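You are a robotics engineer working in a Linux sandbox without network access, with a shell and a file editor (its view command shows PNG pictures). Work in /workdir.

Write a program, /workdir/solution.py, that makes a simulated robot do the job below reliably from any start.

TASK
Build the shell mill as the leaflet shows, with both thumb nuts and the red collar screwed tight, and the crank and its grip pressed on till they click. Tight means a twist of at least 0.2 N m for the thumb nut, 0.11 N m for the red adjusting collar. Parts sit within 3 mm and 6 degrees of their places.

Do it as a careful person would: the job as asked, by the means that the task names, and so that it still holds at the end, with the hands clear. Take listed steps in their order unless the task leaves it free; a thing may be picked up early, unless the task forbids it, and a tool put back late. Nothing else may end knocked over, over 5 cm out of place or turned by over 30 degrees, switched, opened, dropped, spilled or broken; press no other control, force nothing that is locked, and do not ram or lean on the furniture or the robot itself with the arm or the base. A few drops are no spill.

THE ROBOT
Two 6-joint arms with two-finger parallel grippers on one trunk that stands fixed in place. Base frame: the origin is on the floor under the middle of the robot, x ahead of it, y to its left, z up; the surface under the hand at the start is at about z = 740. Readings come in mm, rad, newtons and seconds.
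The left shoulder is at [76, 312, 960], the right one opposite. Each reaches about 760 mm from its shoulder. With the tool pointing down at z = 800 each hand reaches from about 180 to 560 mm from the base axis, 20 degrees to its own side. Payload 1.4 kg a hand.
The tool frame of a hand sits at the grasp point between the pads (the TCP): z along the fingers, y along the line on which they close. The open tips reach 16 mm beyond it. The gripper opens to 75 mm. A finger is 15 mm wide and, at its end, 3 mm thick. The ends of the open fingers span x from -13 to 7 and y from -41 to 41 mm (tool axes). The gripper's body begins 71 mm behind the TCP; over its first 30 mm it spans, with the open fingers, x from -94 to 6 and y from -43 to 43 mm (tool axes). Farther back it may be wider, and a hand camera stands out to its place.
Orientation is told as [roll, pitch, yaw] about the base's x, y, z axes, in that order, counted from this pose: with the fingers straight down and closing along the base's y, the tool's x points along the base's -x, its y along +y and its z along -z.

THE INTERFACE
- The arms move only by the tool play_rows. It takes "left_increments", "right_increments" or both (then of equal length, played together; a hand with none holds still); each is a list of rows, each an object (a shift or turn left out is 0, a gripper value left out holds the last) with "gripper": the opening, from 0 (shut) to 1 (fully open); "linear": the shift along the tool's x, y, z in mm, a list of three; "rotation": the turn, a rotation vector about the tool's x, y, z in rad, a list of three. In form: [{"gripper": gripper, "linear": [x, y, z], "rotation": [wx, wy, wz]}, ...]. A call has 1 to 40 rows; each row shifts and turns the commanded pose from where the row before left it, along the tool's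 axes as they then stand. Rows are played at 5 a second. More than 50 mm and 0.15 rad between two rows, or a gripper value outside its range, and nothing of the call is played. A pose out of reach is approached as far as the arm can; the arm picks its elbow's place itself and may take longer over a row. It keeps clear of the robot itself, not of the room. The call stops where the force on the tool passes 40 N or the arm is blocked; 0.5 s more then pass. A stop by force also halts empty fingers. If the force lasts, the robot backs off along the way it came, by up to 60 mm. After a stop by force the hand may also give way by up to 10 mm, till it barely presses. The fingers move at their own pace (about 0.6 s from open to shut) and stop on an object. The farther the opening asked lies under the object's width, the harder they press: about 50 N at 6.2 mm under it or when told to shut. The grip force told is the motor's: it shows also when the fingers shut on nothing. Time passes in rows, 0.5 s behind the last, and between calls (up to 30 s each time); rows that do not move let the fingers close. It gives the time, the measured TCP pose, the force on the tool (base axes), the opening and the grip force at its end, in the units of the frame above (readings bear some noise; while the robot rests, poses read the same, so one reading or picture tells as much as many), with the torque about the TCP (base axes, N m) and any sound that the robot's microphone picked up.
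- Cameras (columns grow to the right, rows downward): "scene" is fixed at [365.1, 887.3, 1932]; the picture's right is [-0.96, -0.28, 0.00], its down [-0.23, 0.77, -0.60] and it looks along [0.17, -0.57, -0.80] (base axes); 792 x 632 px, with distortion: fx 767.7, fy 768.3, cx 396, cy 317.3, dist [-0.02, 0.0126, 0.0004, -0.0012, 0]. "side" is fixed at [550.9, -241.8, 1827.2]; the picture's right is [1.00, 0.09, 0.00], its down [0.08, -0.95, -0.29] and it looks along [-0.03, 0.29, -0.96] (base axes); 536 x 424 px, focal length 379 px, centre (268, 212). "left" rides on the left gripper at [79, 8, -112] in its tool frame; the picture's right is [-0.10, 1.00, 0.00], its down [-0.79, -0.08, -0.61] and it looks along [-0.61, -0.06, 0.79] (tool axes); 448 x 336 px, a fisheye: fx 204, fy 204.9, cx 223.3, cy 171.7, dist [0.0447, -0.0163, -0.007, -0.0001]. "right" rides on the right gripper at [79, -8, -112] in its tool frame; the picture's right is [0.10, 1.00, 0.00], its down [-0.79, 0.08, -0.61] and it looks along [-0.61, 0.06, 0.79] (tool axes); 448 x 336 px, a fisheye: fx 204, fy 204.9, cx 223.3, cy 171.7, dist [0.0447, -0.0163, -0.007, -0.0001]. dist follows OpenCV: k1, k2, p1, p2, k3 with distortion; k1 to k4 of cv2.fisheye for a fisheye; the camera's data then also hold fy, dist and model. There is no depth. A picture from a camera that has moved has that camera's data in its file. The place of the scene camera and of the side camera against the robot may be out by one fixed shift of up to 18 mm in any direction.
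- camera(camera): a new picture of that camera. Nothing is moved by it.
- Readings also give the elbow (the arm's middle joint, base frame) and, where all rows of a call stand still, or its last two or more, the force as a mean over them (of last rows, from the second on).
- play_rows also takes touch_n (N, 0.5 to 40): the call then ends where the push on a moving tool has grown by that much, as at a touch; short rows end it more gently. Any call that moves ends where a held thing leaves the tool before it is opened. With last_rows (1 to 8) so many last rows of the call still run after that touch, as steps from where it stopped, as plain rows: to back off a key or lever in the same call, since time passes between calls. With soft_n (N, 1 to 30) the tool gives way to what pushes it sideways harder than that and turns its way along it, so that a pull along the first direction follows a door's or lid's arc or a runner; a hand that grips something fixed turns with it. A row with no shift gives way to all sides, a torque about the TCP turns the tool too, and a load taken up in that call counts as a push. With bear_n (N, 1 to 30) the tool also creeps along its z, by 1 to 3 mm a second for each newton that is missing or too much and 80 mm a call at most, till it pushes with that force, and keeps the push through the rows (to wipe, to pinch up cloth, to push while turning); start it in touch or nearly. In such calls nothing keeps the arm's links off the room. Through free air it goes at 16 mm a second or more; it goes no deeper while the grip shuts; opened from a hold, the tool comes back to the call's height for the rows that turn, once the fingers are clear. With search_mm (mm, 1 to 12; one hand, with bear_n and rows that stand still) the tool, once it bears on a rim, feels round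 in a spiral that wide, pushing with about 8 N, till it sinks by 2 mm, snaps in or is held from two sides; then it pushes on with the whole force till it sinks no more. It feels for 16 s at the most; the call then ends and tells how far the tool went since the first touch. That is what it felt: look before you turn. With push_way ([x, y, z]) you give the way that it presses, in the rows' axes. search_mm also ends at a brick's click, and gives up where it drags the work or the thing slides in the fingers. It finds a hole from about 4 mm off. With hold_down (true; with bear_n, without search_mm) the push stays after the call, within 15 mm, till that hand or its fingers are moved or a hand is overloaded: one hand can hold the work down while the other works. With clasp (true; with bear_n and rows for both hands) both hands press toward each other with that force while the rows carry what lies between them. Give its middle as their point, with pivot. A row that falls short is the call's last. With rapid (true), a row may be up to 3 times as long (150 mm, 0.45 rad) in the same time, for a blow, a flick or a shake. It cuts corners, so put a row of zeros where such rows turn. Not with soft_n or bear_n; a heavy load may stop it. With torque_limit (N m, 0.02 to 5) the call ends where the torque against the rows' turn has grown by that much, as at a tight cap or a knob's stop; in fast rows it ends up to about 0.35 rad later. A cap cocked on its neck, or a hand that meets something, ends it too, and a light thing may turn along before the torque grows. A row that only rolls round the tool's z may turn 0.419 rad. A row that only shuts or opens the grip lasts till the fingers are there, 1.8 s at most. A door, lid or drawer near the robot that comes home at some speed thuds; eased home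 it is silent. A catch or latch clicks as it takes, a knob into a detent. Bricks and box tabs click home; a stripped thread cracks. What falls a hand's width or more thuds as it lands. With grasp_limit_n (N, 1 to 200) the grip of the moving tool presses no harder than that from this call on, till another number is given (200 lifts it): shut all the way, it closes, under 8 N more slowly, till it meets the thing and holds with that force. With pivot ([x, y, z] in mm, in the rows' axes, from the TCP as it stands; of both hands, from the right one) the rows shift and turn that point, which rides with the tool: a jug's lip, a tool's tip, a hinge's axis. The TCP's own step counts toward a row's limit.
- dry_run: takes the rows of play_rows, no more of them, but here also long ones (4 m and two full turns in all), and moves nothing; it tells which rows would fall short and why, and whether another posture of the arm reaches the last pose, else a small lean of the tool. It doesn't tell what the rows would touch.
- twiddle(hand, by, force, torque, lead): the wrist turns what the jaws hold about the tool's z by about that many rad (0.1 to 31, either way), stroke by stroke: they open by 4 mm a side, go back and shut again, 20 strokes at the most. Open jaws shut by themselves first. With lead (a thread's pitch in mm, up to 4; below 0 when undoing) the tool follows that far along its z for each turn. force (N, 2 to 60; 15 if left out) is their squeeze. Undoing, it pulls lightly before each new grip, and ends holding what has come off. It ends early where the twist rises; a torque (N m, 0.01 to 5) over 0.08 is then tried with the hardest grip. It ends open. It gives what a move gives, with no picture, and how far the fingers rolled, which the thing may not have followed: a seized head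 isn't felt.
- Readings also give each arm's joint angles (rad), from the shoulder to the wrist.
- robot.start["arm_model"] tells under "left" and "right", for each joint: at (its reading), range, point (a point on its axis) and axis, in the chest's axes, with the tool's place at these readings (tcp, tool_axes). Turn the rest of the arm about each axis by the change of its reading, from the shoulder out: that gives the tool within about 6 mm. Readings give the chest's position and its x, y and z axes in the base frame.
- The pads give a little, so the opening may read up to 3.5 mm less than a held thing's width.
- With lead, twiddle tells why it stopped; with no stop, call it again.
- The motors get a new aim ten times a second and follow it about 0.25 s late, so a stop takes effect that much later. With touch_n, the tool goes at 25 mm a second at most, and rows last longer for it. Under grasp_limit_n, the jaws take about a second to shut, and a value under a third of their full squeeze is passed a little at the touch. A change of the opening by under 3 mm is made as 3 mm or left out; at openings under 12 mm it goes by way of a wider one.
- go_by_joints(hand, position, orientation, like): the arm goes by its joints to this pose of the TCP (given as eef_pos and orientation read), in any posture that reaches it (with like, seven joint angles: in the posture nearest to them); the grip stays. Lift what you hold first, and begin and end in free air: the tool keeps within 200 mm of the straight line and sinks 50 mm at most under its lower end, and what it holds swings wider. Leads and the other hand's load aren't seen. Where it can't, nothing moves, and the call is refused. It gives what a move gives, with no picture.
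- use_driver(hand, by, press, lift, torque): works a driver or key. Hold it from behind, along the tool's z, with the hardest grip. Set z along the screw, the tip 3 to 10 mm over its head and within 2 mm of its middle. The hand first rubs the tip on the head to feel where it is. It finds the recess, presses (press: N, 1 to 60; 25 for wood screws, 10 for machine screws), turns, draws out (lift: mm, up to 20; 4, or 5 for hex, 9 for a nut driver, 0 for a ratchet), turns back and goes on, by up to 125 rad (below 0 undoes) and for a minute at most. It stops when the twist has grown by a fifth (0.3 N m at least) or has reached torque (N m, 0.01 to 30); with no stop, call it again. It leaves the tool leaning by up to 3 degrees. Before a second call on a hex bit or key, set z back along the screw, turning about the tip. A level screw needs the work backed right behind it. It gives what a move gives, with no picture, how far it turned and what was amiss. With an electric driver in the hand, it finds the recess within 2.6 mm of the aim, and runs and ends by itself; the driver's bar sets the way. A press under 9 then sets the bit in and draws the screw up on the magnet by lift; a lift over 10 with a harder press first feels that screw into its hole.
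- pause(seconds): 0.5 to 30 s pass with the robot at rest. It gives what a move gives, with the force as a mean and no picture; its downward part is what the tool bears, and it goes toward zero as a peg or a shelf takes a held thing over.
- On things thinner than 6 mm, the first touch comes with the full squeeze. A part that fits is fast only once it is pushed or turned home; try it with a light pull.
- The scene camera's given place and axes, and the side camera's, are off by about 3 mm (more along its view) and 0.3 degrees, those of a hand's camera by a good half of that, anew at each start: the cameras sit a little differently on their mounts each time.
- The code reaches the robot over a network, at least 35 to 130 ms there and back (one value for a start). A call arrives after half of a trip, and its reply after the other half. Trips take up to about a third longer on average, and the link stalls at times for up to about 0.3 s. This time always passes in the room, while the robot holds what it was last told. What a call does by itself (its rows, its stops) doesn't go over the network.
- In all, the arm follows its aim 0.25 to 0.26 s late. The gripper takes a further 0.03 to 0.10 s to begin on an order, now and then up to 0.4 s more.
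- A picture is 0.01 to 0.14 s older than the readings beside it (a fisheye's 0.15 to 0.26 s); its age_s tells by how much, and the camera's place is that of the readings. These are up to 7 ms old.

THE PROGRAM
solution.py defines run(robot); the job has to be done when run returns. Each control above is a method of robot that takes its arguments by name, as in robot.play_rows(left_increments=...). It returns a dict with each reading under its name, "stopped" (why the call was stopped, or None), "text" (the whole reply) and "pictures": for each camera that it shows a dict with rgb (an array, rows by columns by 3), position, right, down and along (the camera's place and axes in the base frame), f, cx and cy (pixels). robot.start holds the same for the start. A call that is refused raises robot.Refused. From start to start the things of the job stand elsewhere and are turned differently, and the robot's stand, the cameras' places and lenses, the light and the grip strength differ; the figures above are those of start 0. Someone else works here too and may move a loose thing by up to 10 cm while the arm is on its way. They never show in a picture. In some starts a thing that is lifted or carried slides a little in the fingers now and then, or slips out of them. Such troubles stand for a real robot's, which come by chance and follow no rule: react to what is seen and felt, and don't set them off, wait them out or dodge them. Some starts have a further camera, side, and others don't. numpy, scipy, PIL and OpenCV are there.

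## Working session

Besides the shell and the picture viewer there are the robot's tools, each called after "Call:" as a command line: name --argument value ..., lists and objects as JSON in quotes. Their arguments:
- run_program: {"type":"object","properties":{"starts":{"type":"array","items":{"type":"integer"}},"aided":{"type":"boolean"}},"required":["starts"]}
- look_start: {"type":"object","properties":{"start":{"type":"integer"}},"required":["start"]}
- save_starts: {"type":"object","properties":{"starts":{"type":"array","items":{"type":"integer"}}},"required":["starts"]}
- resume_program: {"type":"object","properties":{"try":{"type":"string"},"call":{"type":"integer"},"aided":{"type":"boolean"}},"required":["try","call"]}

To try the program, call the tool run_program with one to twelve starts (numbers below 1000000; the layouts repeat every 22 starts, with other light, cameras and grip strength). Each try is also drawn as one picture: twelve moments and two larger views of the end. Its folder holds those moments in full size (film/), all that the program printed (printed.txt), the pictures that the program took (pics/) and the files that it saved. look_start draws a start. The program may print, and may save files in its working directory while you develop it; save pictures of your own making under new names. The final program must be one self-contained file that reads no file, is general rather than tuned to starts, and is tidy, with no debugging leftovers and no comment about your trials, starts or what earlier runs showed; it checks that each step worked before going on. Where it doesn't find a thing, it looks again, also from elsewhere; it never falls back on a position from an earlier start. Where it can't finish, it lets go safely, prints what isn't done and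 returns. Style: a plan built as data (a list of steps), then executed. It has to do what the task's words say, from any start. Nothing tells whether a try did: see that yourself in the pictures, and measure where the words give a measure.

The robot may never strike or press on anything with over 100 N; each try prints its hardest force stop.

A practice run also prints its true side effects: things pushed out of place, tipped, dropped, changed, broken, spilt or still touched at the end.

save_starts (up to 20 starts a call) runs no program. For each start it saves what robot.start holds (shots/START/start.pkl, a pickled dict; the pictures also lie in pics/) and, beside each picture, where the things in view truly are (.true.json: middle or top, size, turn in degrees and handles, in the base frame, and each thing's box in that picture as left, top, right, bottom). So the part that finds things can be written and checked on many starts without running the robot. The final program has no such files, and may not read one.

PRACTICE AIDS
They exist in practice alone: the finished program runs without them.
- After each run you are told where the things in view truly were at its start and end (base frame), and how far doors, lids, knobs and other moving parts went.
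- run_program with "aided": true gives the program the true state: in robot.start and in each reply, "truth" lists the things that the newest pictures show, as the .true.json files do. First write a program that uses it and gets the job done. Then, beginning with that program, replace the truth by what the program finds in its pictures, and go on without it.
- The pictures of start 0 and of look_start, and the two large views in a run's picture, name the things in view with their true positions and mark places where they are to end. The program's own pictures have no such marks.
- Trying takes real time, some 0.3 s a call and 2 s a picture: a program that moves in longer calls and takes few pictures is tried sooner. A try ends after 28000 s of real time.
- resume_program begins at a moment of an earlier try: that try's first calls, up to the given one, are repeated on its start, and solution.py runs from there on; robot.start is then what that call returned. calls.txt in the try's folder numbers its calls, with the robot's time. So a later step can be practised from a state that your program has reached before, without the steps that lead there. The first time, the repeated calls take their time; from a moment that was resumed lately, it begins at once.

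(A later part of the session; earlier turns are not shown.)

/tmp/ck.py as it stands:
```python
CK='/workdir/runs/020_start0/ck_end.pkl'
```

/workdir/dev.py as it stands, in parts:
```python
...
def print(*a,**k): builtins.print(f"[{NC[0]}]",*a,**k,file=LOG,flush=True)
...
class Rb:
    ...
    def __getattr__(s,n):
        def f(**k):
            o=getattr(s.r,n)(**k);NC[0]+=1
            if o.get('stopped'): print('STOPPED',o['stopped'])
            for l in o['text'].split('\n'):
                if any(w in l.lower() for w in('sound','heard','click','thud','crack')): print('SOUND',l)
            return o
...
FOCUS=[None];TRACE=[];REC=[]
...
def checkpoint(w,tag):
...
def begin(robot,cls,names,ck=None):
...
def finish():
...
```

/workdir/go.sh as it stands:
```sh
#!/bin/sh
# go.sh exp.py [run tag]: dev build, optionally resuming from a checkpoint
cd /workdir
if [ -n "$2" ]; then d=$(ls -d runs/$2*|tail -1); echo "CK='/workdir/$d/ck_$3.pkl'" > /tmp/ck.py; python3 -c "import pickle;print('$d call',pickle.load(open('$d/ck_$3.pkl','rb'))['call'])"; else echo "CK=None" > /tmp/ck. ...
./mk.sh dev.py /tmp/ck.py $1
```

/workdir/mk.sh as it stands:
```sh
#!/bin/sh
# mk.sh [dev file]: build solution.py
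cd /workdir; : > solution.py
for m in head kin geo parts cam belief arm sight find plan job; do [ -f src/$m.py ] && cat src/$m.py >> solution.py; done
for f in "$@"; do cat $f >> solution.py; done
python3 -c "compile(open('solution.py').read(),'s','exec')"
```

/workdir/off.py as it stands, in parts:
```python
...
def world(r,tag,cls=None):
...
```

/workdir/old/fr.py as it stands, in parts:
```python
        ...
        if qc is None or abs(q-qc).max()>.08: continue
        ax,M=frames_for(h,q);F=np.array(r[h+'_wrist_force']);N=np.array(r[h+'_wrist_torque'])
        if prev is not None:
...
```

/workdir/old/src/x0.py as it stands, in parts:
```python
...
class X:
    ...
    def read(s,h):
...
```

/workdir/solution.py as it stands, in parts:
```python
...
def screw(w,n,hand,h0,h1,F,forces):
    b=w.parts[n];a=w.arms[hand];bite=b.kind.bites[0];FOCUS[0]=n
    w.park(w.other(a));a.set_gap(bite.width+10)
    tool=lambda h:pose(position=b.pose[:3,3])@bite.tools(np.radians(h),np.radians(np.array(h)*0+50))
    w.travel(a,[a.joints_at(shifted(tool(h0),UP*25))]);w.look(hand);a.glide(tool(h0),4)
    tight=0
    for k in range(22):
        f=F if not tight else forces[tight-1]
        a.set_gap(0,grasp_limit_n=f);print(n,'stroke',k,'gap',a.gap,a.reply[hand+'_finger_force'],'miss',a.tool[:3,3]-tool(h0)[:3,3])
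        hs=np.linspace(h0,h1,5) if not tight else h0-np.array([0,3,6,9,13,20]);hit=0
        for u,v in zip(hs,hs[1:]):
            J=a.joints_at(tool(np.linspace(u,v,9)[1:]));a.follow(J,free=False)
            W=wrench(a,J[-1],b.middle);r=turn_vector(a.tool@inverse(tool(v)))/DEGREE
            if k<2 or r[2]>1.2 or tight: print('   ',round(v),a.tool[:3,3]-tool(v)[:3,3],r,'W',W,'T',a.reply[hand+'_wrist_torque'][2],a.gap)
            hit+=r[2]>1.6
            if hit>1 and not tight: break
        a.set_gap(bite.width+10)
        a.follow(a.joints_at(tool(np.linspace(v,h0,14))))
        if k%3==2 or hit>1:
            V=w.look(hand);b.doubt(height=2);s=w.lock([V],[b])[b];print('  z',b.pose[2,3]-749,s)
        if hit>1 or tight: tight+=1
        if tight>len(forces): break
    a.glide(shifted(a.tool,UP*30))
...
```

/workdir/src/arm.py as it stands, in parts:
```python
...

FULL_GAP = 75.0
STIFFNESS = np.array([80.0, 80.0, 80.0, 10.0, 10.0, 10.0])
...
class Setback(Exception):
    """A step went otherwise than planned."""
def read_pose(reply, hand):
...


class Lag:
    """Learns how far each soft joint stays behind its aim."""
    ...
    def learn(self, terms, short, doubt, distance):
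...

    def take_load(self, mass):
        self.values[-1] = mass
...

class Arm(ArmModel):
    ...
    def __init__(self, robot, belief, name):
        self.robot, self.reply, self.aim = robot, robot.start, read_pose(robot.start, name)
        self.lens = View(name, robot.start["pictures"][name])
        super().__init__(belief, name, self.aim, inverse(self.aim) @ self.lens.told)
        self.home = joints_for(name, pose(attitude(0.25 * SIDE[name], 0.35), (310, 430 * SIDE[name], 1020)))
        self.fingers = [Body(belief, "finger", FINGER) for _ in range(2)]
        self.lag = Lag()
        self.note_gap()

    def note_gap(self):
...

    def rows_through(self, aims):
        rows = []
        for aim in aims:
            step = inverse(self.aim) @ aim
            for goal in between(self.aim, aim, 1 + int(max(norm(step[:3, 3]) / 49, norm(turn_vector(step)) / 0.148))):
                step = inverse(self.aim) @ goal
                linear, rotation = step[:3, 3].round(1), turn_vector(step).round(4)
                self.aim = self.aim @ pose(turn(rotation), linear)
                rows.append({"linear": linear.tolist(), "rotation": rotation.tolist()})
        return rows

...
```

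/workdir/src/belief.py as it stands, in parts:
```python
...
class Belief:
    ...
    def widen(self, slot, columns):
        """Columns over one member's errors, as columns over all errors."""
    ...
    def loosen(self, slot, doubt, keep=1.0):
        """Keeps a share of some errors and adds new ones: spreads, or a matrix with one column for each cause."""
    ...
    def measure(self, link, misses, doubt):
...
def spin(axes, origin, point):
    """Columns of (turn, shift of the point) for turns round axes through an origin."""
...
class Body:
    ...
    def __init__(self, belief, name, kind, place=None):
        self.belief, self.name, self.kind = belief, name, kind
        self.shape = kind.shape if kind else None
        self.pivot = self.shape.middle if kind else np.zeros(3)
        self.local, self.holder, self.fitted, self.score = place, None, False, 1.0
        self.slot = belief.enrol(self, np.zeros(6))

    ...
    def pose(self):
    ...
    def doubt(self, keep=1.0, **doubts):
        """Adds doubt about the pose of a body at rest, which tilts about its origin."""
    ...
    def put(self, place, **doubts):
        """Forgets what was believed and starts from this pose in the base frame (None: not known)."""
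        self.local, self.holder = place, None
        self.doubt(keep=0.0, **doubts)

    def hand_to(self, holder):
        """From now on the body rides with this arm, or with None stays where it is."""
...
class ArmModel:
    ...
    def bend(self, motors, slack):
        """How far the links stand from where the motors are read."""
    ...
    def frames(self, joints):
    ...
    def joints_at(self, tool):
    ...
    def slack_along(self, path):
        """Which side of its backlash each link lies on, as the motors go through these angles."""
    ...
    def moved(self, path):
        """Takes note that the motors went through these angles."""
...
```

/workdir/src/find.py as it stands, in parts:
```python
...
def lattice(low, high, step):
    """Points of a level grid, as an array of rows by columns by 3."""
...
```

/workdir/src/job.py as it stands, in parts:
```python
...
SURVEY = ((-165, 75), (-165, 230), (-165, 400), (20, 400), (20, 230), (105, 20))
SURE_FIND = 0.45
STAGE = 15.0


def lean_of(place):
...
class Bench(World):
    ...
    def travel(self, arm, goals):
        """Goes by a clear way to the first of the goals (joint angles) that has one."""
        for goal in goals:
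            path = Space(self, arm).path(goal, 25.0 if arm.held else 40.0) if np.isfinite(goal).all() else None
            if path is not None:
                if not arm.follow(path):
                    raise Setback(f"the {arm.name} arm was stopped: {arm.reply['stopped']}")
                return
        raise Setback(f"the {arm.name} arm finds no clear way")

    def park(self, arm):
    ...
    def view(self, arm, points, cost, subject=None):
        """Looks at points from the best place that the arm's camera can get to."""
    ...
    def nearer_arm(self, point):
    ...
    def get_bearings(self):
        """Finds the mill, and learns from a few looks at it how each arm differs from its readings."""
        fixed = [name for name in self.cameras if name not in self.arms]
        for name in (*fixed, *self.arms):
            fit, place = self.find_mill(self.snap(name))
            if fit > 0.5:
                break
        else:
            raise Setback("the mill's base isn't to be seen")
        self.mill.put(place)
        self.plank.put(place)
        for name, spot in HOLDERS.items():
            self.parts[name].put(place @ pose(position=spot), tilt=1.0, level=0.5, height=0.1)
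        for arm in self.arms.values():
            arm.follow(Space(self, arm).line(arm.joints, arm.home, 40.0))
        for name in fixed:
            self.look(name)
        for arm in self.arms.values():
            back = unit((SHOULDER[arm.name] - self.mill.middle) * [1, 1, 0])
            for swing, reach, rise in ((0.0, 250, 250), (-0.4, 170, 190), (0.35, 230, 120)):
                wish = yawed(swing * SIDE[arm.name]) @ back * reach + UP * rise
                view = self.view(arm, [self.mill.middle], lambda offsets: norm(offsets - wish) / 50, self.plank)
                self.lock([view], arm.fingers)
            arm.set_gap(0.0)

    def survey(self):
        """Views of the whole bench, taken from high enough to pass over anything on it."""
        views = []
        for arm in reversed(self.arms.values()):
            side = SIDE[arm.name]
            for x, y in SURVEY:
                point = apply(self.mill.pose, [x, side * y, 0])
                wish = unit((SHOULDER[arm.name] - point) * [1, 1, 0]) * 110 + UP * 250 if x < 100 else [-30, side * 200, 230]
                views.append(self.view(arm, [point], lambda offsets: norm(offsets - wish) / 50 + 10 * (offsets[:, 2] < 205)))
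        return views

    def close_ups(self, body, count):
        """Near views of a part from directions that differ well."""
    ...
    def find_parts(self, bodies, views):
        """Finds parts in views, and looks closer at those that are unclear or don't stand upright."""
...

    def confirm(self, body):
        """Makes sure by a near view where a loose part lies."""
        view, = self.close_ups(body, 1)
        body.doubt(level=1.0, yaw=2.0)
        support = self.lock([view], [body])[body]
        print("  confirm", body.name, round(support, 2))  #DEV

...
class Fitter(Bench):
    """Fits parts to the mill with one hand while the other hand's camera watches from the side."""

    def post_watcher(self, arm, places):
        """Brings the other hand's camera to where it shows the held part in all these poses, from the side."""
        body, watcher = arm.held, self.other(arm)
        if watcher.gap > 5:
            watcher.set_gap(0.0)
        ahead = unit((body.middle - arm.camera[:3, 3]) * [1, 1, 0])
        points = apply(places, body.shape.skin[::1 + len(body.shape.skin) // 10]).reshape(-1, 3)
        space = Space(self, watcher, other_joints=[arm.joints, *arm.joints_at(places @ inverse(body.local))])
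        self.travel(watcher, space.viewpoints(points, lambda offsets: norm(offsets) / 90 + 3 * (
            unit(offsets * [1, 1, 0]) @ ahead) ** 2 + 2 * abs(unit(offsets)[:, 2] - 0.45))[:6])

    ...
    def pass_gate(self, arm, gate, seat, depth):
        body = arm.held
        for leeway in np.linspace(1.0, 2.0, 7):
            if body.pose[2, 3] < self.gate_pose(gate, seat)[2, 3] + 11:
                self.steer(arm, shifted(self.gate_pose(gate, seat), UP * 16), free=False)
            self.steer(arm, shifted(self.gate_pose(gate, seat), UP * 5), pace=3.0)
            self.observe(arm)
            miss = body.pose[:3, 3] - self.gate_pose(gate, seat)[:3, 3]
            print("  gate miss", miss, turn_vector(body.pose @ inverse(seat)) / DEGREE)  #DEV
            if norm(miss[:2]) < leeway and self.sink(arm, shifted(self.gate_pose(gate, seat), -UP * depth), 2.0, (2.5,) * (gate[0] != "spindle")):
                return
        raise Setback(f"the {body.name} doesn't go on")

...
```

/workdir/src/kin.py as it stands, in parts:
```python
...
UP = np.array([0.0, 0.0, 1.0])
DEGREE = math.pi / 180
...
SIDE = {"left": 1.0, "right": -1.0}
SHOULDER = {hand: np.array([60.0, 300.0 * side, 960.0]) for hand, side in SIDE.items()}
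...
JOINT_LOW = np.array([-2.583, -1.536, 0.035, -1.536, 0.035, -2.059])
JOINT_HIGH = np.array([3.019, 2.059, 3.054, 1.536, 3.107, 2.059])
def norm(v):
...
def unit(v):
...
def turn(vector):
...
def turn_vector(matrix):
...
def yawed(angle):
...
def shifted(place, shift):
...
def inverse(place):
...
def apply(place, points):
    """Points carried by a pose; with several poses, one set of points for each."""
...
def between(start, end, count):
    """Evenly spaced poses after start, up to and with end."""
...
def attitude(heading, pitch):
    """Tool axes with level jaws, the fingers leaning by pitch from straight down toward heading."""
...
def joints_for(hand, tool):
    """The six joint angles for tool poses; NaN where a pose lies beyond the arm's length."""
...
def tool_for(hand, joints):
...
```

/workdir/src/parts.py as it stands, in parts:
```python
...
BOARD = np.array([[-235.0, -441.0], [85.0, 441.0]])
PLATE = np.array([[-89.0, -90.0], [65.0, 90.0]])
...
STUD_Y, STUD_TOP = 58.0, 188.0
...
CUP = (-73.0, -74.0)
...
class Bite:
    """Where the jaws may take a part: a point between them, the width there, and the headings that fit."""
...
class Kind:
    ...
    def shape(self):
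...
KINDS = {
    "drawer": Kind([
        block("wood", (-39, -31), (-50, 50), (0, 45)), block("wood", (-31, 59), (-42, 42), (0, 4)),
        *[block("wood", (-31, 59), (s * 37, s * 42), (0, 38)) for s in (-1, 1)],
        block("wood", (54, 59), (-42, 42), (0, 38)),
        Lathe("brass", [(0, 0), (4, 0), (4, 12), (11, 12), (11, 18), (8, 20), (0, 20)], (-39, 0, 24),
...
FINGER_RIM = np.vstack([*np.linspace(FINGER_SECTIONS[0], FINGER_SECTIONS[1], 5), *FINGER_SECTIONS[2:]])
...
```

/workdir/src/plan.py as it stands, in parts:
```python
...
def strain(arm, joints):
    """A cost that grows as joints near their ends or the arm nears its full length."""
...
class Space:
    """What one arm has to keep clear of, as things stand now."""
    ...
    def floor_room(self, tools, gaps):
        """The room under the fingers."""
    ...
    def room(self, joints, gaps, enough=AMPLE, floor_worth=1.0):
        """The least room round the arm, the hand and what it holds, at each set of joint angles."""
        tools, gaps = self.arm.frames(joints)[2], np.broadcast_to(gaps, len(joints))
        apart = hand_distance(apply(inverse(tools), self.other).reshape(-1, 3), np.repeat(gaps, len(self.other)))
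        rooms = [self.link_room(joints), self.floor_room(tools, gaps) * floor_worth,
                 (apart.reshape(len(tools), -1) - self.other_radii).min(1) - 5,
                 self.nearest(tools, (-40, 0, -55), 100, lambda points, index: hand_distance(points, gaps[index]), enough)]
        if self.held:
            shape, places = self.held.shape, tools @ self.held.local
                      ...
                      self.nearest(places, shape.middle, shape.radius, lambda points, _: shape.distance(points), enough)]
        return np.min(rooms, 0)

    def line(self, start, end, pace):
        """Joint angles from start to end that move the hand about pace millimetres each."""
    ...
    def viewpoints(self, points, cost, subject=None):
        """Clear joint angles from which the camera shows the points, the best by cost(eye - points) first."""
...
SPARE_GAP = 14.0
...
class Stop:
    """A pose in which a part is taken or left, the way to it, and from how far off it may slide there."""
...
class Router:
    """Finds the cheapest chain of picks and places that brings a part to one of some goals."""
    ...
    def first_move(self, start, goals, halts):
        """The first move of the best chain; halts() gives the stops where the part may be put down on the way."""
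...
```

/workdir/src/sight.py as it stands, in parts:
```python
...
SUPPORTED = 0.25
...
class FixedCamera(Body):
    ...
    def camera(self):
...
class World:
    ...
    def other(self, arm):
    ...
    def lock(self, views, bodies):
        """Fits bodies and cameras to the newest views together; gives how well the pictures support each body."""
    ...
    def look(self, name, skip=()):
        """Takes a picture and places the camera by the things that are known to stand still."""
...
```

```bash
cd /workdir && python3 - <<'E'
s=open('src/arm.py').read()
a=s.index('    def rows_through')
s=s[:a]+'''    def rows_through(self, aims, rapid):
        rows = []
        for aim in aims:
            step = inverse(self.aim) @ aim
            size = max(norm(step[:3, 3]) / 49, norm(turn_vector(step)) / 0.148) / (3 if rapid else 1)
            for goal in between(self.aim, aim, 1 + int(size)):
                step = inverse(self.aim) @ goal
                linear, rotation = step[:3, 3].round(1), turn_vector(step).round(4)
                self.aim = self.aim @ pose(turn(rotation), linear)
                rows.append({"linear": linear.tolist(), "rotation": rotation.tolist()})
        return rows

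    def play(self, rows, path=(), gap=None, **options):
        """Sets the jaws' gap if one is given, then plays rows and takes in the readings."""
        if gap is not None:
            rows = [{"gripper": float(np.clip(gap / FULL_GAP, 0, 1))}] + rows
        for first in range(0, len(rows), 40):
            self.reply = self.robot.play_rows(**{self.name + "_increments": rows[first:first + 40]}, **options)
            self.clicks += "click" in self.reply["text"]
            if self.reply["stopped"]:
                self.aim, path = read_pose(self.reply, self.name), ()
                break
        self.note_gap()
        self.moved(np.vstack([*path, self.motors_at(read_pose(self.reply, self.name))]))
        if self.reply["stopped"]:
            raise Setback(f"the {self.name} arm was stopped: {self.reply['stopped']}")

    def motors_at(self, reading):
        coarse = np.delete(self.reply[self.name + "_joint angles"], 2)
        fine = joints_for(self.name, reading)
        return fine if np.all(abs(fine - coarse) < 0.2) else coarse

    def follow(self, joints, efforts=None, free=True, **options):
        """Goes through joint angles, one a row; free tells that nothing touches.

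        efforts are the twist (N m) and the force (N) that the hand is to exert in each row."""
        if np.isnan(joints).any():
            raise Setback(f"the {self.name} hand can't reach that far")
        slack = self.slack_along(joints - self.joints + self.motors)
        motors = joints - self.bend(joints - self.error["offset"], slack)
        runs = [np.zeros(6)]
        for step in np.diff(np.vstack([self.motors, motors]), axis=0):
            runs.append(np.where(runs[-1] * step < 0, np.clip(runs[-1], -0.002, 0.002), runs[-1]) + step)
        terms = Lag.terms(self.name, joints, np.clip(np.array(runs[1:]) / 0.002, -1, 1))
        points, axes, tool = self.frames(joints[-1])
        aims, levers, start = motors + terms @ self.lag.values, spin(axes, points, apply(tool, PADS)), self.motors
        if efforts is not None:
            aims = np.clip(aims + efforts * np.repeat([1, 1e-3], 3) @ levers / STIFFNESS, JOINT_LOW, JOINT_HIGH)
        self.play(self.rows_through(tool_for(self.name, aims), options.get("rapid")), motors[:-1], **options)
        if free and efforts is None:
            tremor = 0.0006 + 0.4 * norm(np.linalg.pinv(levers)[:, 3:])
            TRACE.append((self.name, self.held and self.held.name, terms[-1], aims[-1] - self.motors, motors[-1] - self.motors, runs[-1], tremor, levers, len(joints), motors[-1] - np.vstack([start, motors])[-2]))  #DEV
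            self.lag.learn(terms[-1], motors[-1] - self.motors, tremor + 0.02 * (abs(runs[-1]) < 2 * tremor),
                           norm(start - self.motors))

    def arrive(self, joints, **options):
        """Goes through joint angles and slows down before the last."""
        before = joints[-2] if len(joints) > 1 else self.joints
        if abs(joints[-1] - before).max() > 0.025:
            joints = np.vstack([joints[:-1], before + np.outer([0.6, 0.9, 1.0], joints[-1] - before)])
        self.follow(joints, **options)

    def glide(self, goal, pace=8.0, **options):
        """Moves the hand along a straight line, pace millimetres a row."""
        step = inverse(self.tool) @ goal
        count = 1 + int(max(norm(step[:3, 3]), 150 * norm(turn_vector(step))) / pace)
        self.arrive(self.joints_at(between(self.tool, goal, count)), **options)

    def exert(self, tool, shares, twist=(0.0, 0.0, 0.0), force=(0.0, 0.0, 0.0)):
        """Keeps to a pose and exerts in each row a share of a twist and a force."""
        self.follow(np.tile(self.joints_at(tool), (len(shares), 1)), np.outer(shares, [*twist, *force]))

    def hold(self, body):
        self.held = body
        self.lag.take_load(self.load)

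    def set_gap(self, gap, **options):
        self.play([], gap=gap, **options)
'''
s=s.replace("self.lag = Lag()","self.lag, self.clicks = Lag(), 0").replace("FULL_GAP = 75.0","FULL_GAP, FULL_SQUEEZE = 75.0, 200\nPADS = (0.0, 0.0, 9.0)")
open('src/arm.py','w').write(s)

s=open('src/belief.py').read()
s=s.replace('''        self.local, self.holder = place, None
        self.doubt(keep=0.0''','''        self.last_seen = self.middle if self.known else self.last_seen
        self.local, self.holder = place, None
        self.doubt(keep=0.0''').replace("self.local, self.holder, self.fitted, self.score = place, None, False, 1.0","self.local, self.holder, self.fitted, self.score, self.last_seen = place, None, False, 1.0, None")
open('src/belief.py','w').write(s)

s=open('src/job.py').read()
s=s.replace('''                if not arm.follow(path):
                    raise Setback(f"the {arm.name} arm was stopped: {arm.reply['stopped']}")
''','''                arm.arrive(path)
''').replace("arm.follow(Space(self, arm).line(","arm.arrive(Space(self, arm).line(")
a=s.index('    def confirm(self')
s=s[:a]+'''    def seek(self, body):
        """Finds a part that isn't where it was believed to be: first near there, then all over the bench."""
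        body.put(None)
        views = []
        if body.last_seen is not None:
            point = np.append(body.last_seen[:2], self.mill.pose[2, 3])
            views = [self.overview(self.nearer_arm(point), point, swing) for swing in (-0.8, 0.8)]
            self.find_parts([body], views)
        if not body.known or body.score < SURE_FIND:
            body.put(None)
            self.find_parts([body], views + self.survey())
        if not body.known:
            raise Setback(f"the {body.name} isn't to be seen")

    def confirm(self, body):
        """Makes sure by a near view where a loose part lies."""
        for least in (0.3, 0.18):
            if not body.known:
                self.seek(body)
            views = self.close_ups(body, 1)
            body.doubt(level=1.0, yaw=2.0)
            body.score = self.lock(views, [body])[body]
            print("  confirm", body.name, round(body.score, 2))  #DEV
            if body.score > least:
                return
            body.put(None)
        raise Setback(f"the {body.name} isn't where it seemed to be")

    def free_spots(self, body, keep_clear=()):
        """The roomiest spots of the board for a part, and a tree of all that is in the way on it."""
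        radius, spots = body.shape.radius, []
        others = np.vstack([apply(thing.pose, thing.shape.skin) for thing in self.things if thing is not body] + list(keep_clear))
        grid = apply(self.mill.pose, lattice(BOARD[0] + radius + 4, BOARD[1] - radius - 4, 10).reshape(-1, 3))
        tree = KDTree(others[:, :2])
        merit = np.minimum(tree.query(grid[:, :2])[0] - radius, 70) - 0.02 * norm(grid - body.middle)
        while len(spots) < 12 and merit.max() > -30:
            spots.append(grid[merit.argmax()])
            merit[norm(grid - spots[-1]) < 70] = -np.inf
        return spots, tree

    def halts(self, body, rests, keep_clear=()):
        """Stops on free spots of the board."""
        (spots, tree), shape, stops = self.free_spots(body, keep_clear), body.shape, []
        for spot, rest in itertools.product(spots, rests):
            repeats = body.kind.repeats if abs(rest[2, 2]) > 0.99 else 1
            for yaw in np.radians(np.arange(0, 360 / repeats, 30) if repeats else [0]):
                place = pose(yawed(yaw) @ rest, spot) @ pose(position=-shape.middle)
                skin = apply(place, shape.skin)
                if tree.query(skin[::3, :2])[0].min() > 10:
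                    stops.append(Stop(shifted(place, UP * (spot[2] - skin[:, 2].min())), UP * 30, cost=lean_of(place) / 180))
        return stops

    def reach_for(self, arm, body, grasp, width):
        """Brings the open jaws round a part from above."""
        self.park(self.other(arm))
        arm.set_gap(width + SPARE_GAP)
        tips = apply(body.pose @ grasp, FINGER_RIM)[:, 2].min()
        over = min(apply(body.pose, body.shape.skin)[:, 2].max() - tips, 90) + 12
        self.travel(arm, [arm.joints_at(shifted(body.pose @ grasp, UP * over))])
        for height, pace in ((8, 8.0), (0, 3.0)):
            support = self.lock([self.look(arm.name, skip=[body])], [body])[body]
            print(f"  hover {support:.2f}")  #DEV
            if support < 0.35 * min(body.score, 0.6):
                raise Setback(f"the {body.name} has been moved")
            arm.glide(shifted(body.pose @ grasp, UP * height), pace)
        for _ in range(2):
            miss = (inverse(body.pose @ grasp) @ arm.tool)[:3, 3]
            print("  grasp miss", arm.tool[:3, :3] @ miss)  #DEV
            if norm(miss[::2]) < 1.5:
                break
            arm.glide(body.pose @ grasp, pace=3.0)

    def grip(self, arm, body, grasp, bite):
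        """Shuts the jaws, which centre the part and turn it square to themselves."""
        arm.set_gap(0.0, grasp_limit_n=FULL_SQUEEZE)
        print("  gap", arm.gap, bite.width, arm.reply[arm.name + "_finger_force"])  #DEV
        if not -min(4.5, 0.7 * bite.width) < arm.gap - bite.width < 2:
            raise Setback(f"the jaws didn't close on the {body.name} as planned")
        body.hand_to(arm)
        arm.hold(body)
        flat = len(bite.headings) < 3
        self.belief.loosen(body.slot, np.array([0.05, 0.012, 0.05 * flat + 0.01, 0.4, 3.0, 0.4]))
        point, across = apply(body.local, bite.point), (body.local @ grasp)[:3, 1]
        link = np.hstack([spin(np.eye(3), apply(body.local, body.pivot), point), slide(np.eye(3))])
        axes = np.eye(3)[::2] if flat else unit(np.cross(body.local[:3, 2], [0, 1, 0]))[None]
        self.belief.measure(self.belief.widen(body.slot, np.vstack([link[4], axes @ link[:3]])),
                            [-point[1], *axes @ np.cross(across, [0, 1, 0])], [0.3] + [0.01] * len(axes))

    def track(self, arm, views):
        """Finds how the held part sits in the jaws, also if it has slid."""
        body = arm.held
        for shift, angle in ((0.5, 0.015), (5.0, 0.17)):
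            before = body.local
            self.belief.loosen(body.slot, np.array([angle / 5, angle, angle / 5, shift, shift / 10, shift]))
            support = self.lock(views, [body])[body]
            slid = norm(apply(body.local, body.pivot) - apply(before, body.pivot))
            swing = norm(turn_vector(inverse(before) @ body.local))
            print(f"  track {support:.2f} slid {slid:.1f} {swing / DEGREE:.1f}" + " WIDE" * (shift > 1))  #DEV
            if support > SUPPORTED and slid < 1.5 and swing < 0.03:
                break

    def steer(self, arm, place, **options):
        arm.glide(place @ inverse(arm.held.local), **options)

    def carry(self, arm, place):
        self.travel(arm, [arm.joints_at(place @ inverse(arm.held.local))])

    def let_go(self, arm, way):
        """Opens the jaws and draws the hand away."""
        arm.held.hand_to(None)
        arm.hold(None)
        arm.glide(shifted(arm.tool, way), gap=arm.gap + SPARE_GAP)

    def put_down(self, arm, place):
        body = arm.held
        self.carry(arm, shifted(place, UP * 25))
        self.track(arm, [self.look(arm.name)])
        self.steer(arm, shifted(place, UP * 6))
        self.steer(arm, shifted(place, -UP), pace=2.0, free=False)
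        self.let_go(arm, UP * 35)
        body.put(place, level=2.5, yaw=5.0, tilt=0.3 + lean_of(place) / 30, height=0.3)
        self.look(arm.name)

    def set_aside(self, arm):
        """Puts the held part down on a free spot, as nearly upright as the hold allows."""
        body, space = arm.held, Space(self, arm, [arm.held])
        spots, tree = self.free_spots(body)
        headings, pitches = (grid.ravel() * DEGREE for grid in np.meshgrid(range(-90, 91, 15), range(-30, 90, 2)))
        places = pose(attitude(headings, pitches) @ body.local[:3, :3]) @ pose(position=-body.pivot)
        skin = body.shape.skin[ConvexHull(body.shape.skin).vertices]
        places = shifted(places, -UP * apply(places, skin)[..., 2].min(1, keepdims=True))
        places = shifted(places, np.array(spots)[:, None]).reshape(-1, 4, 4)
        joints = [arm.joints_at(shifted(places, UP * height) @ inverse(body.local)) for height in (0, 35)]
        costs = strain(arm, joints[0]) + strain(arm, joints[1]) + 10 * np.arccos(np.clip(places[:, 2, 2], -1, 1))
        for index in np.argsort(costs)[:np.isfinite(costs).sum()][:400]:
            lift = max(0.0, 2 - space.floor_room(arm.frames(joints[0][[index]])[2], arm.gap)[0])
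            if (lift < 8 and tree.query(apply(places[index], skin)[:, :2])[0].min() > 10
                    and space.room(joints[0][[index]], arm.gap + SPARE_GAP, floor_worth=np.nan)[0] > 5):
                return self.put_down(arm, shifted(places[index], UP * lift))
        raise Setback(f"there is no place to put the {body.name} down")

    def fetch(self, body, goals, keep_clear=()):
        """Takes a part in a hold that suits one of the goals, putting it down on the way if need be."""
        for _ in range(6):
            self.confirm(body)
            rests = [rest for rest in body.kind.rests if rest[2, 2] > body.pose[2, 2] - 0.25]
            move = Router(self, body).first_move(Stop(body.pose, UP * 35), goals, lambda: self.halts(body, rests, keep_clear))
            self.reach_for(move.arm, body, move.grasp, move.bite.width)
            self.grip(move.arm, body, move.grasp, move.bite)
            move.arm.glide(shifted(move.arm.tool, UP * 32))
            self.track(move.arm, [self.look(move.arm.name)])
            if move.last:
                return move
            self.put_down(move.arm, move.place)
        raise Setback(f"the {body.name} can't be turned the right way")

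    def clear_way(self, body, places):
        """Moves the other loose parts out of the room that a part takes up in these poses."""
        swept = apply(places, body.shape.skin).reshape(-1, 3)
        for part in self.parts.values():
            if part is not body and part.known and KDTree(swept).query(apply(part.pose, part.shape.skin))[0].min() < 12:
                move = self.fetch(part, self.halts(part, part.kind.rests[:1], [swept]), [swept])
                self.put_down(move.arm, move.place)
        return swept

    def free_hands(self):
        """After a setback: puts down what is still held, forgets what was lost, and parks the arms."""
        for arm in sorted(self.arms.values(), key=lambda arm: bool(arm.held)):
            if arm.held:
                arm.set_gap(0.0)
                if arm.gap > 2:
                    self.track(arm, [self.look(arm.name)])
                    self.set_aside(arm)
                else:
                    arm.held.put(None)
                    arm.hold(None)
            elif arm.gap > 2:
                arm.set_gap(arm.gap + SPARE_GAP / 2)
            self.park(arm)
'''
s=s.replace('''    def survey(self):
        """Views of the whole bench, taken from high enough to pass over anything on it."""
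        views = []
        for arm in reversed(self.arms.values()):
            side = SIDE[arm.name]
            for x, y in SURVEY:
                point = apply(self.mill.pose, [x, side * y, 0])
                wish = unit((SHOULDER[arm.name] - point) * [1, 1, 0]) * 110 + UP * 250 if x < 100 else [-30, side * 200, 230]
                views.append(self.view(arm, [point], lambda offsets: norm(offsets - wish) / 50 + 10 * (offsets[:, 2] < 205)))
        return views
''','''    def overview(self, arm, point, swing=0.0):
        """A view of a point on the bench, taken from high enough to pass over anything that lies there."""
        wish = yawed(swing) @ unit((SHOULDER[arm.name] - point) * [1, 1, 0]) * 110 + UP * 250
        x, y, _ = apply(inverse(self.mill.pose), point)
        if x > PLATE[1, 0] and abs(y) < PLATE[1, 1]:
            wish = yawed(swing / 2) @ [-30, SIDE[arm.name] * 200, 230]
        return self.view(arm, [point], lambda offsets: norm(offsets - wish) / 50 + 10 * (offsets[:, 2] < 205))

    def survey(self):
        return [self.overview(arm, apply(self.mill.pose, [x, SIDE[arm.name] * y, 0]))
                for arm in reversed(self.arms.values()) for x, y in SURVEY]
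''').replace("\nSTAGE = 15.0","")
open('src/job.py','w').write(s)
s=open('src/plan.py').read().replace("return np.min(rooms, 0)","return np.nanmin(rooms, 0)");open('src/plan.py','w').write(s)
E
cat > src/fit.py <<'E'


# ---------------------------------------------------------------- fitting parts to the mill

STAGE = 15.0
HEADINGS = np.arange(120, -121, -5) * DEGREE


@dataclass
class Gate:
    """A narrow place on a part's way: where its origin is then, in the frame of a guide, and how far off it may be."""
    guide: str
    point: tuple
    leeway: float = 1.1


@dataclass
class Step:
    """A step of the leaflet: the skill that does it, the part and its seat in the mill's frame.

    slack is how far the part may slide home by itself, twist what makes it tight (N m), and lead its thread's pitch."""
    skill: str
    part: str
    seat: tuple
    gates: tuple = ()
    slack: float = 0.0
    twist: float = 0.0
    lead: float = 0.0


class Fitter(Bench):
    """Fits parts to the mill with one hand while the other hand's camera watches from the side."""

    def seat_of(self, step):
        return self.mill.pose @ pose(position=step.seat)

    def gate_pose(self, gate, seat):
        return pose(seat[:3, :3], apply({"base": self.mill, **self.parts}[gate.guide].pose, gate.point))

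    def post_watcher(self, arm, places):
        """Brings the other hand's camera to where it shows the held part in all these poses, from the side."""
        body, watcher = arm.held, self.other(arm)
        if watcher.gap > 5:
            watcher.set_gap(0.0)
        ahead = unit((body.middle - arm.camera[:3, 3]) * [1, 1, 0])
        points = apply(places, body.shape.skin[::1 + len(body.shape.skin) // 10]).reshape(-1, 3)
        space = Space(self, watcher, other_joints=[arm.joints, *arm.joints_at(places @ inverse(body.local))])
        self.travel(watcher, space.viewpoints(points, lambda offsets: norm(offsets) / 90 + 3 * (
            unit(offsets * [1, 1, 0]) @ ahead) ** 2 + 2 * abs(unit(offsets)[:, 2] - 0.45))[:6])

    def observe(self, arm, guide=None):
        """Finds the held part with both cameras, and a guide that can lean or swing."""
        views = [self.look(name) for name in self.arms]
        if arm.held:
            self.track(arm, views)
        if guide in self.parts:
            body = self.parts[guide]
            if guide == "spindle":
                body.put(self.mill.pose @ pose(position=SPINDLE_SEAT), tilt=1.5, level=0.4, height=0.3)
            body.doubt(level=0.3, yaw=4.0)
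            support = self.lock(views, [body])[body]
            print(f"  guide {support:.2f}", apply(inverse(self.mill.pose) @ body.pose, (0, 0, 146 * (guide == "spindle"))))  #DEV
        return views

    def advance(self, arm, place, back, pace):
        """Moves the held part to a pose in short stages, till it is there or sticks; gives by how much it misses."""
        body = arm.held
        length = (body.pose - place)[:3, 3] @ back
        for left in np.linspace(length, 0, 2 + int(abs(length) / STAGE))[1:]:
            self.steer(arm, shifted(place, back * left), pace=pace, free=False)
            if (body.pose - place)[:3, 3] @ back > left + 4:
                break
        return (body.pose - place)[:3, 3]

    def ease_in(self, arm, place, back, pace, forces):
        """Advances the held part; where it sticks, pushes it on and toward its line. Tells if it got there."""
        body = arm.held
        for force in (*forces, None):
            miss = self.advance(arm, place, back, pace)
            print("  sink", miss, turn_vector(body.pose @ inverse(place)) / DEGREE)  #DEV
            if miss @ back < 3.5 or force is None:
                return miss @ back < 3.5
            aside = miss - back * (miss @ back)
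            arm.exert(shifted(place, back * (miss @ back - 2)) @ inverse(body.local), [0.4, 0.8, 1, 1, 0.6, 0.3],
                      force=-force * (back + 0.4 * aside / max(norm(aside), 1.5)))
            print("  bore", (body.pose - place)[:3, 3])  #DEV

    def pass_gate(self, arm, gate, seat, back):
        """Lines the held part up before a gate, always coming from farther back, and moves it through."""
        body = arm.held
        for leeway in gate.leeway + np.linspace(0, 1.2, 8):
            if (body.pose - self.gate_pose(gate, seat))[:3, 3] @ back < 10:
                self.steer(arm, shifted(self.gate_pose(gate, seat), back * 16), free=False)
            self.steer(arm, shifted(self.gate_pose(gate, seat), back * 5), pace=3.0)
            self.observe(arm, gate.guide)
            place = self.gate_pose(gate, seat)
            miss = (body.pose - place)[:3, 3]
            print("  gate miss", miss, turn_vector(body.pose @ inverse(seat)) / DEGREE)  #DEV
            beyond = shifted(place, -back * min(8.0, (place - seat)[:3, 3] @ back))
            if norm(np.cross(miss, back)) < leeway and self.ease_in(arm, beyond, back, 2.0, [2.5] * (gate.guide != "spindle")):
                return
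        raise Setback(f"the {body.name} doesn't go on")

    def bring(self, step, goal, keep_clear=()):
        """Fetches a step's part and takes it through the gates to a stop; gives the move that did it."""
        body, back = self.parts[step.part], unit(goal.way)
        move = self.fetch(body, [goal], keep_clear)
        arm, entry = move.arm, shifted(move.place, goal.way)
        first = self.gate_pose(step.gates[0], move.place)
        self.carry(arm, shifted(entry, UP * 25 * (1 - back[2])))
        self.post_watcher(arm, np.array([shifted(first, 8 * back), first, shifted(move.place, back * move.short)]))
        self.observe(arm, step.gates[0].guide)
        try:
            for gate in step.gates:
                self.pass_gate(arm, gate, move.place, back)
            self.ease_in(arm, shifted(move.place, back * move.short), back, 5.0, (2.5, 2.5, 4.0))
            print("  lowered", (inverse(self.mill.pose) @ body.pose)[:3, 3], "short", move.short)  #DEV
            if (body.pose - move.place)[:3, 3] @ back > move.short + 6:
                raise Setback(f"the {body.name} sticks short of its place")
        except Setback:
            self.advance(arm, entry, -back, 6.0)
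            raise
        return move

    def way_down(self, step):
        """The stop at a step's seat, with a way that begins above all that stands under the part."""
        body, seat = self.parts[step.part], self.seat_of(step)
        others = np.vstack([apply(inverse(seat) @ thing.pose, thing.shape.skin) for thing in self.things if thing is not body])
        under = (KDTree(body.shape.skin[:, :2]).query(others[:, :2], distance_upper_bound=8)[0] < 8) | (norm(others[:, :2]) < 8)
        height = max((self.gate_pose(step.gates[0], seat) - seat)[2, 3] + 20, others[under, 2].max() + 14)
        return Stop(seat, UP * height, step.slack)

    def sits(self, body, seat, views):
        """Tells whether the views show a part on its seat; if so, it counts as fitted."""
        body.put(seat, level=1.0, height=3.0, yaw=4.0, tilt=1.5)
        body.score = self.lock(views, [body])[body]
        off = inverse(seat) @ body.pose
        print("  seated", (inverse(self.mill.pose) @ body.pose)[:3, 3], turn_vector(off) / DEGREE, round(body.score, 2))  #DEV
        body.fitted = body.score > SUPPORTED and norm(off[:3, 3]) < 3 and lean_of(off) < 5
        return body.fitted

    def leave(self, arm, seat):
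        """Lets go of a fitted part and checks that it sits right."""
        body = arm.held
        self.let_go(arm, 5 * UP - 25 * arm.tool[:3, 2])
        if not self.sits(body, seat, self.observe(arm)):
            raise Setback(f"the {body.name} doesn't sit in its place")
        self.park(self.other(arm))

    def lower(self, step):
        move = self.bring(step, self.way_down(step))
        self.leave(move.arm, move.place)

    def press(self, step):
        """Sets a part on its pin and pushes ever harder till it clicks."""
        goal = self.way_down(step)
        move = self.bring(step, Stop(shifted(goal.place, UP * step.slack), goal.way - UP * step.slack))
        arm, seat = move.arm, shifted(move.place, -UP * step.slack)
        arm.clicks = 0
        for force in (8, 13, 18, 23, 27, 30):
            ramp = np.linspace(0, 1, 2 + force // 4)[1:]
            tool = shifted(seat, UP * (arm.held.pose - seat)[2, 3]) @ inverse(arm.held.local)
            arm.exert(tool, [*ramp, 1, 1], force=-force * UP)
            print("  press", force, (arm.held.pose - seat)[:3, 3], turn_vector(arm.held.pose @ inverse(seat)) / DEGREE, arm.reply[arm.name + "_wrist_force"], arm.motors)  #DEV
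            arm.exert(tool, 1 - ramp, force=-force * UP)
            print("  eased", (arm.held.pose - seat)[:3, 3])  #DEV
            if arm.clicks:
                break
        else:
            raise Setback(f"the {step.part} doesn't click home")
        self.observe(arm)
        self.steer(arm, seat, pace=2.0, free=False)
        self.leave(arm, seat)

    def slide(self, step):
        """Sets the drawer into its opening, then takes it by the knob and slides it home."""
        body, seat, back = self.parts[step.part], self.seat_of(step), -self.mill.pose[:3, 0]
        rest = shifted(seat, back * step.slack)
        goal = Stop(shifted(rest, UP * 4), back * ((self.gate_pose(step.gates[0], seat) - rest)[:3, 3] @ back + 18))
        if not body.known or norm(np.cross((body.pose - seat)[:3, 3], back)) > 5:
            swept = self.clear_way(body, shifted(goal.place, np.outer([0, 0.5, 1], goal.way)))
            arm = self.bring(step, goal, [swept]).arm
            self.steer(arm, shifted(rest, -UP), pace=2.0, free=False)
            self.let_go(arm, UP * 35)
            body.put(rest, level=2.0, yaw=2.0, tilt=0.3, height=0.3)
            self.park(self.other(arm))
        self.confirm(body)
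        move = Router(self, body).first_move(Stop(body.pose, UP * 35), [Stop(seat, back * step.slack)], list)
        self.reach_for(move.arm, body, move.grasp, move.bite.width)
        self.grip(move.arm, body, move.grasp, move.bite)
        move.arm.lag.take_load(0.0)
        self.ease_in(move.arm, shifted(seat, -4 * back), back, 5.0, (2.5, 4.0))
        self.steer(move.arm, shifted(body.pose, -back), free=False)
        self.leave(move.arm, seat)

    def longest_stroke(self, body, seat):
        """The arm that can turn an upright part farthest in one stroke, its pitch, and its first and last heading."""
        bite, strokes = body.kind.bites[0], []
        for arm in self.arms.values():
            space = Space(self, arm, [body], [self.other(arm).home])
            for pitch in np.radians([35, 40, 45, 50, 55]):
                tools = seat @ bite.tools(HEADINGS, np.full_like(HEADINGS, pitch))
                fits = np.max([strain(arm, arm.joints_at(shifted(tools, UP * height))) for height in (0, 10)], 0) < 1
                if fits.any():
                    fits[fits] = space.room(arm.joints_at(tools[fits]), bite.width + SPARE_GAP) > 3
                for first, end in np.flatnonzero(np.diff(fits, prepend=False, append=False)).reshape(-1, 2):
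                    strokes.append((arm, pitch, HEADINGS[first] - 0.1, HEADINGS[end - 1] + 0.1))
        if not strokes:
            raise Setback(f"no hand can turn the {body.name}")
        return max(strokes, key=lambda stroke: stroke[2] - stroke[3] - stroke[1])

    def screw(self, step):
        """Runs a part down its thread in a grip that slips before the thread suffers, then tightens it in a firm one."""
        body, seat = self.parts[step.part], self.seat_of(step)
        arm, pitch, first, last = self.longest_stroke(body, seat)
        bite, middle = body.kind.bites[0], (first + last) / 2
        print("  stroke", arm.name, pitch / DEGREE, first / DEGREE, last / DEGREE)  #DEV

        def sweep(start, end, **options):
            headings = start + (end - start) * np.sin(np.linspace(0, math.pi / 2, 3 + int(abs(end - start) / RATE[0]))[1:]) ** 2
            arm.follow(arm.joints_at(body.pose @ bite.tools(headings, np.full_like(headings, pitch))), rapid=True, **options)

        def twist():
            return arm.reply[arm.name + "_wrist_torque"][2]

        body.put(shifted(seat, UP * (body.pose - seat)[2, 3]), level=0.3, height=0.5)
        self.reach_for(arm, body, bite.tools(middle, pitch), bite.width)
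        sweep(middle, first)
        sink = step.lead * (first - last) / (2 * math.pi)
        for count in range(6 + int(1.5 * (body.pose - seat)[2, 3] / sink)):
            sweep(first, last, free=False, gap=0.0, grasp_limit_n=10)
            stiff = twist() > 0.22
            print("  turn", count, twist(), arm.gap, (arm.tool - body.pose @ bite.tools(last, pitch))[:3, 3], arm.reply["t"])  #DEV
            sweep(last, first, gap=bite.width + SPARE_GAP)
            if stiff or count % 3 == 2:
                body.doubt(height=1.0)
                self.lock([self.look(arm.name)], [body])
                print("  height", (body.pose - seat)[2, 3])  #DEV
                if stiff and (body.pose - seat)[2, 3] < 1.8:
                    break
        sweep(first, middle)
        arm.set_gap(0.0, grasp_limit_n=FULL_SQUEEZE)
        for want in TWISTS[0]:  #DEV
            before = arm.tool  #DEV
            arm.exert(before, [1, 1, 1], twist=-UP * want)  #DEV
            print("  tighten", want, arm.reply[arm.name + "_wrist_torque"], turn_vector(arm.tool @ inverse(before)) / DEGREE, (arm.tool - before)[:3, 3], arm.gap)  #DEV
        arm.exert(arm.tool, [0, 0])
        arm.glide(shifted(arm.tool, 5 * UP - 25 * arm.tool[:3, 2]), gap=bite.width + SPARE_GAP)
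        if not self.sits(body, seat, [self.look(arm.name)]):
            raise Setback(f"the {body.name} isn't screwed down")
E
cat > src/run.py <<'E'


# ---------------------------------------------------------------- the plan

SPINDLE_SEAT = (0, 0, 61.3)
ON_SPINDLE = Gate("spindle", (0, 0, 146))
ON_STUDS = Gate("base", (0, 0, STUD_TOP))

PLAN = [
    Step("slide", "drawer", (-18.5, 0, 7), [Gate("base", (-108.5, 0, 11), 1.6)], slack=55),
    Step("lower", "foot", (0, 0, 58), [Gate("base", (0, 0, 68))], slack=6),
    Step("lower", "spindle", SPINDLE_SEAT, [Gate("foot", (0, 0, 20), 1.5)], slack=3),
    Step("lower", "sweeper", (0, 0, 82), [ON_SPINDLE], slack=50),
    Step("lower", "cone", (0, 0, 94), [ON_SPINDLE], slack=50),
    Step("lower", "worm", (0, 0, 118), [ON_SPINDLE], slack=50),
    Step("lower", "housing", (0, 0, 68), [ON_STUDS], slack=50),
    Step("lower", "ring", (0, 0, 94), [Gate("housing", (0, 0, 32), 1.5)], slack=10),
    Step("lower", "hopper", (0, 0, 120), [Gate("base", (0, 0, STUD_TOP - 29))], slack=10),
    Step("lower", "guard", (0, 0, 143.5), [ON_SPINDLE], slack=30),
    Step("lower", "bridge", (0, 0, 160), [Gate("spindle", (0, 0, 146), 3.0), ON_STUDS], slack=10),
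    Step("lower", "top", (0, 0, 166), [ON_SPINDLE, Gate("bridge", (0, 0, 20))], slack=6),
    Step("lower", "left nut", (0, STUD_Y, 178), [Gate("base", (0, STUD_Y, STUD_TOP))]),
    Step("screw", "left nut", (0, STUD_Y, 170), twist=0.2, lead=1.25),
    Step("lower", "right nut", (0, -STUD_Y, 178), [Gate("base", (0, -STUD_Y, STUD_TOP))]),
    Step("screw", "right nut", (0, -STUD_Y, 170), twist=0.2, lead=1.25),
    Step("lower", "collar", (0, 0, 176.5), [Gate("bridge", (0, 0, 29))]),
    Step("screw", "collar", (0, 0, 172), twist=0.11, lead=1.75),
    Step("press", "crank", (0, 0, 195), [Gate("collar", (0, 0, 35))], slack=7),
    Step("lower", "brush", (*CUP, 7), [Gate("base", (*CUP, 29))], slack=6),
    Step("press", "grip", (0, -73.5, 201), [Gate("crank", (0, -73.5, 22))], slack=9),
]
E
sed -i 's/plan job; do/plan job fit run; do/' mk.sh; sed -i 's/plan job/plan job fit run/' dv.py
sed -i "s/print('SOUND',l)/print('SOUND',l,[k for k in o if not k.startswith(('left','right'))])/" dev.py
cat > exp3.py <<'E'
NAMES=[k for k in KINDS if k!='nut']+['left nut','right nut']
RATE=[.2];TWISTS=[()]
def run(robot):
    w=begin(robot,Fitter,NAMES,CK)
    for i,r,tw in((13,.2,(.3,.3,.4,.4,.5,.5)),(15,.3,(.3,.4,.5,.6,.8,1,1.2,1.5)),(17,.25,(.2,.2,.3,.3,.4,.5,.6,.8,1)),(18,0,0),(19,0,0),(20,0,0),(0,0,0)):
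        s=PLAN[i];RATE[0]=r;TWISTS[0]=tw;FOCUS[0]=s.part;checkpoint(w,str(i))
        try: getattr(w,s.skill)(s)
        except Exception:
            print(traceback.format_exc()[-500:]);checkpoint(w,f'fail{i}')
            try:
                for a in w.arms.values():
                    if a.held: b=a.held;w.let_go(a,-25*a.tool[:3,2]);b.fitted=True
                w.free_hands()
            except Exception: print(traceback.format_exc());break
    checkpoint(w,'end');finish()
E
./go.sh exp3.py 020 end
cat > t4.py <<'E'
from off import *
w=world('020','end')
for i in (13,15,17):
    s=PLAN[i];r=w.longest_stroke(w.parts[s.part],w.seat_of(s));print(r[0].name,np.degrees(r[1:]));w.parts[s.part].put(w.seat_of(s))
for i in (18,19,20):
    s=PLAN[i];b=w.parts[s.part];g=w.way_down(s);print(g.way);m=Router(w,b).first_move(Stop(b.pose,UP*35),[g],lambda:w.halts(b,b.kind.rests[:1]));b.put(g.place)
s=PLAN[0];b=w.parts['drawer'];seat=w.seat_of(s);back=-w.mill.pose[:3,0];rest=shifted(seat,back*55)
m=Router(w,b).first_move(Stop(b.pose,UP*35),[Stop(shifted(rest,UP*4),back*53)],lambda:w.halts(b,b.kind.rests[:1]))
b.put(rest);Router(w,b).first_move(Stop(b.pose,UP*35),[Stop(seat,back*55)],list)
E
python3 t4.py
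```

```text
runs/020_start0 call 529
[529] left [ 45.   -35.73 -69.27]
[529] right [45.   74.27 35.73]
[529] left [ 55.    24.27 -74.27]
[529] [ 0.  0. 32.]
  route crank cost 4.7 n 1 checked 2
[529]   move right (0, 0, 13.8) from [-191. -111.   11.] h83 p55 to [  0.   0. 195.] h-0 p55 short 0.0 cpu 1.2
[529] [ 0.  0. 42.]
  route brush cost 4.6 n 1 checked 2
[529]   move left (0, 0, 40) from [-14. 371.  45.] h10 p60 to [-73. -74.   7.] h10 p60 short 0.0 cpu 2.6
[529] [ 0.  0. 36.]
  route grip cost 4.1 n 1 checked 2
[529]   move right (0, 0, 23) from [-174. -425.   17.] h13 p45 to [  0. -74. 201.] h30 p45 short 0.0 cpu 0.3
  route drawer cost 5.0 n 1 checked 2
[529]   move right (-54, 0, 24) from [  -3. -181.   22.] h-0 p50 to [-74.   0.  11.] h-0 p50 short 0.0 cpu 0.5
  route drawer cost 5.0 n 1 checked 2
[529]   move left (-54, 0, 24) from [-74.   0.  30.] h-0 p50 to [-18.   0.   7.] h-0 p50 short 0.0 cpu 1.0
```

```bash
cd /workdir && python3 - <<'E'
s=open('src/fit.py').read()
s=s.replace("bite, strokes = body.kind.bites[0], []","strokes = []").replace("def longest_stroke(self, body, seat):","def longest_stroke(self, body, bite, seat):")
s=s.replace('''        arm, pitch, first, last = self.longest_stroke(body, seat)
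        bite, middle = body.kind.bites[0], (first + last) / 2
''','''        bite = Bite(body.kind.bites[0].point + 2.2 * UP, body.kind.bites[0].width)
        arm, pitch, first, last = self.longest_stroke(body, bite, seat)
        middle = (first + last) / 2
''')
open('src/fit.py','w').write(s)
E
sed -i 's/r=w.longest_stroke(w.parts\[s.part\],/B=w.parts[s.part].kind.bites[0];r=w.longest_stroke(w.parts[s.part],Bite(B.point+2.2*UP,B.width),/' t4.py; python3 t4.py | head -3; ./go.sh exp3.py 020 end
```

```text
[529] left [ 40.    24.27 -64.27]
[529] right [ 50.    79.27 -19.27]
[529] left [ 55.    24.27 -74.27]
runs/020_start0 call 529
Traceback (most recent call last):
  File "/workdir/t4.py", line 6, in <module>
    s=PLAN[i];b=w.parts[s.part];g=w.way_down(s);print(g.way);m=Router(w,b).first_move(Stop(b.pose,UP*35),[g],lambda:w.halts(b,b.kind.rests[:1]));b.put(g.place)
                                                ~~~~~^^^^^^^
  File "dev.py", line 4, in print
    def print(*a,**k): builtins.print(f"[{NC[0]}]",*a,**k,file=LOG,flush=True)
                       ~~~~~~~~~~~~~~^^^^^^^^^^^^^^^^^^^^^^^^^^^^^^^^^^^^^^^^^
BrokenPipeError: [Errno 32] Broken pipe
Exception ignored on flushing sys.stdout:
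BrokenPipeError: [Errno 32] Broken pipe
```

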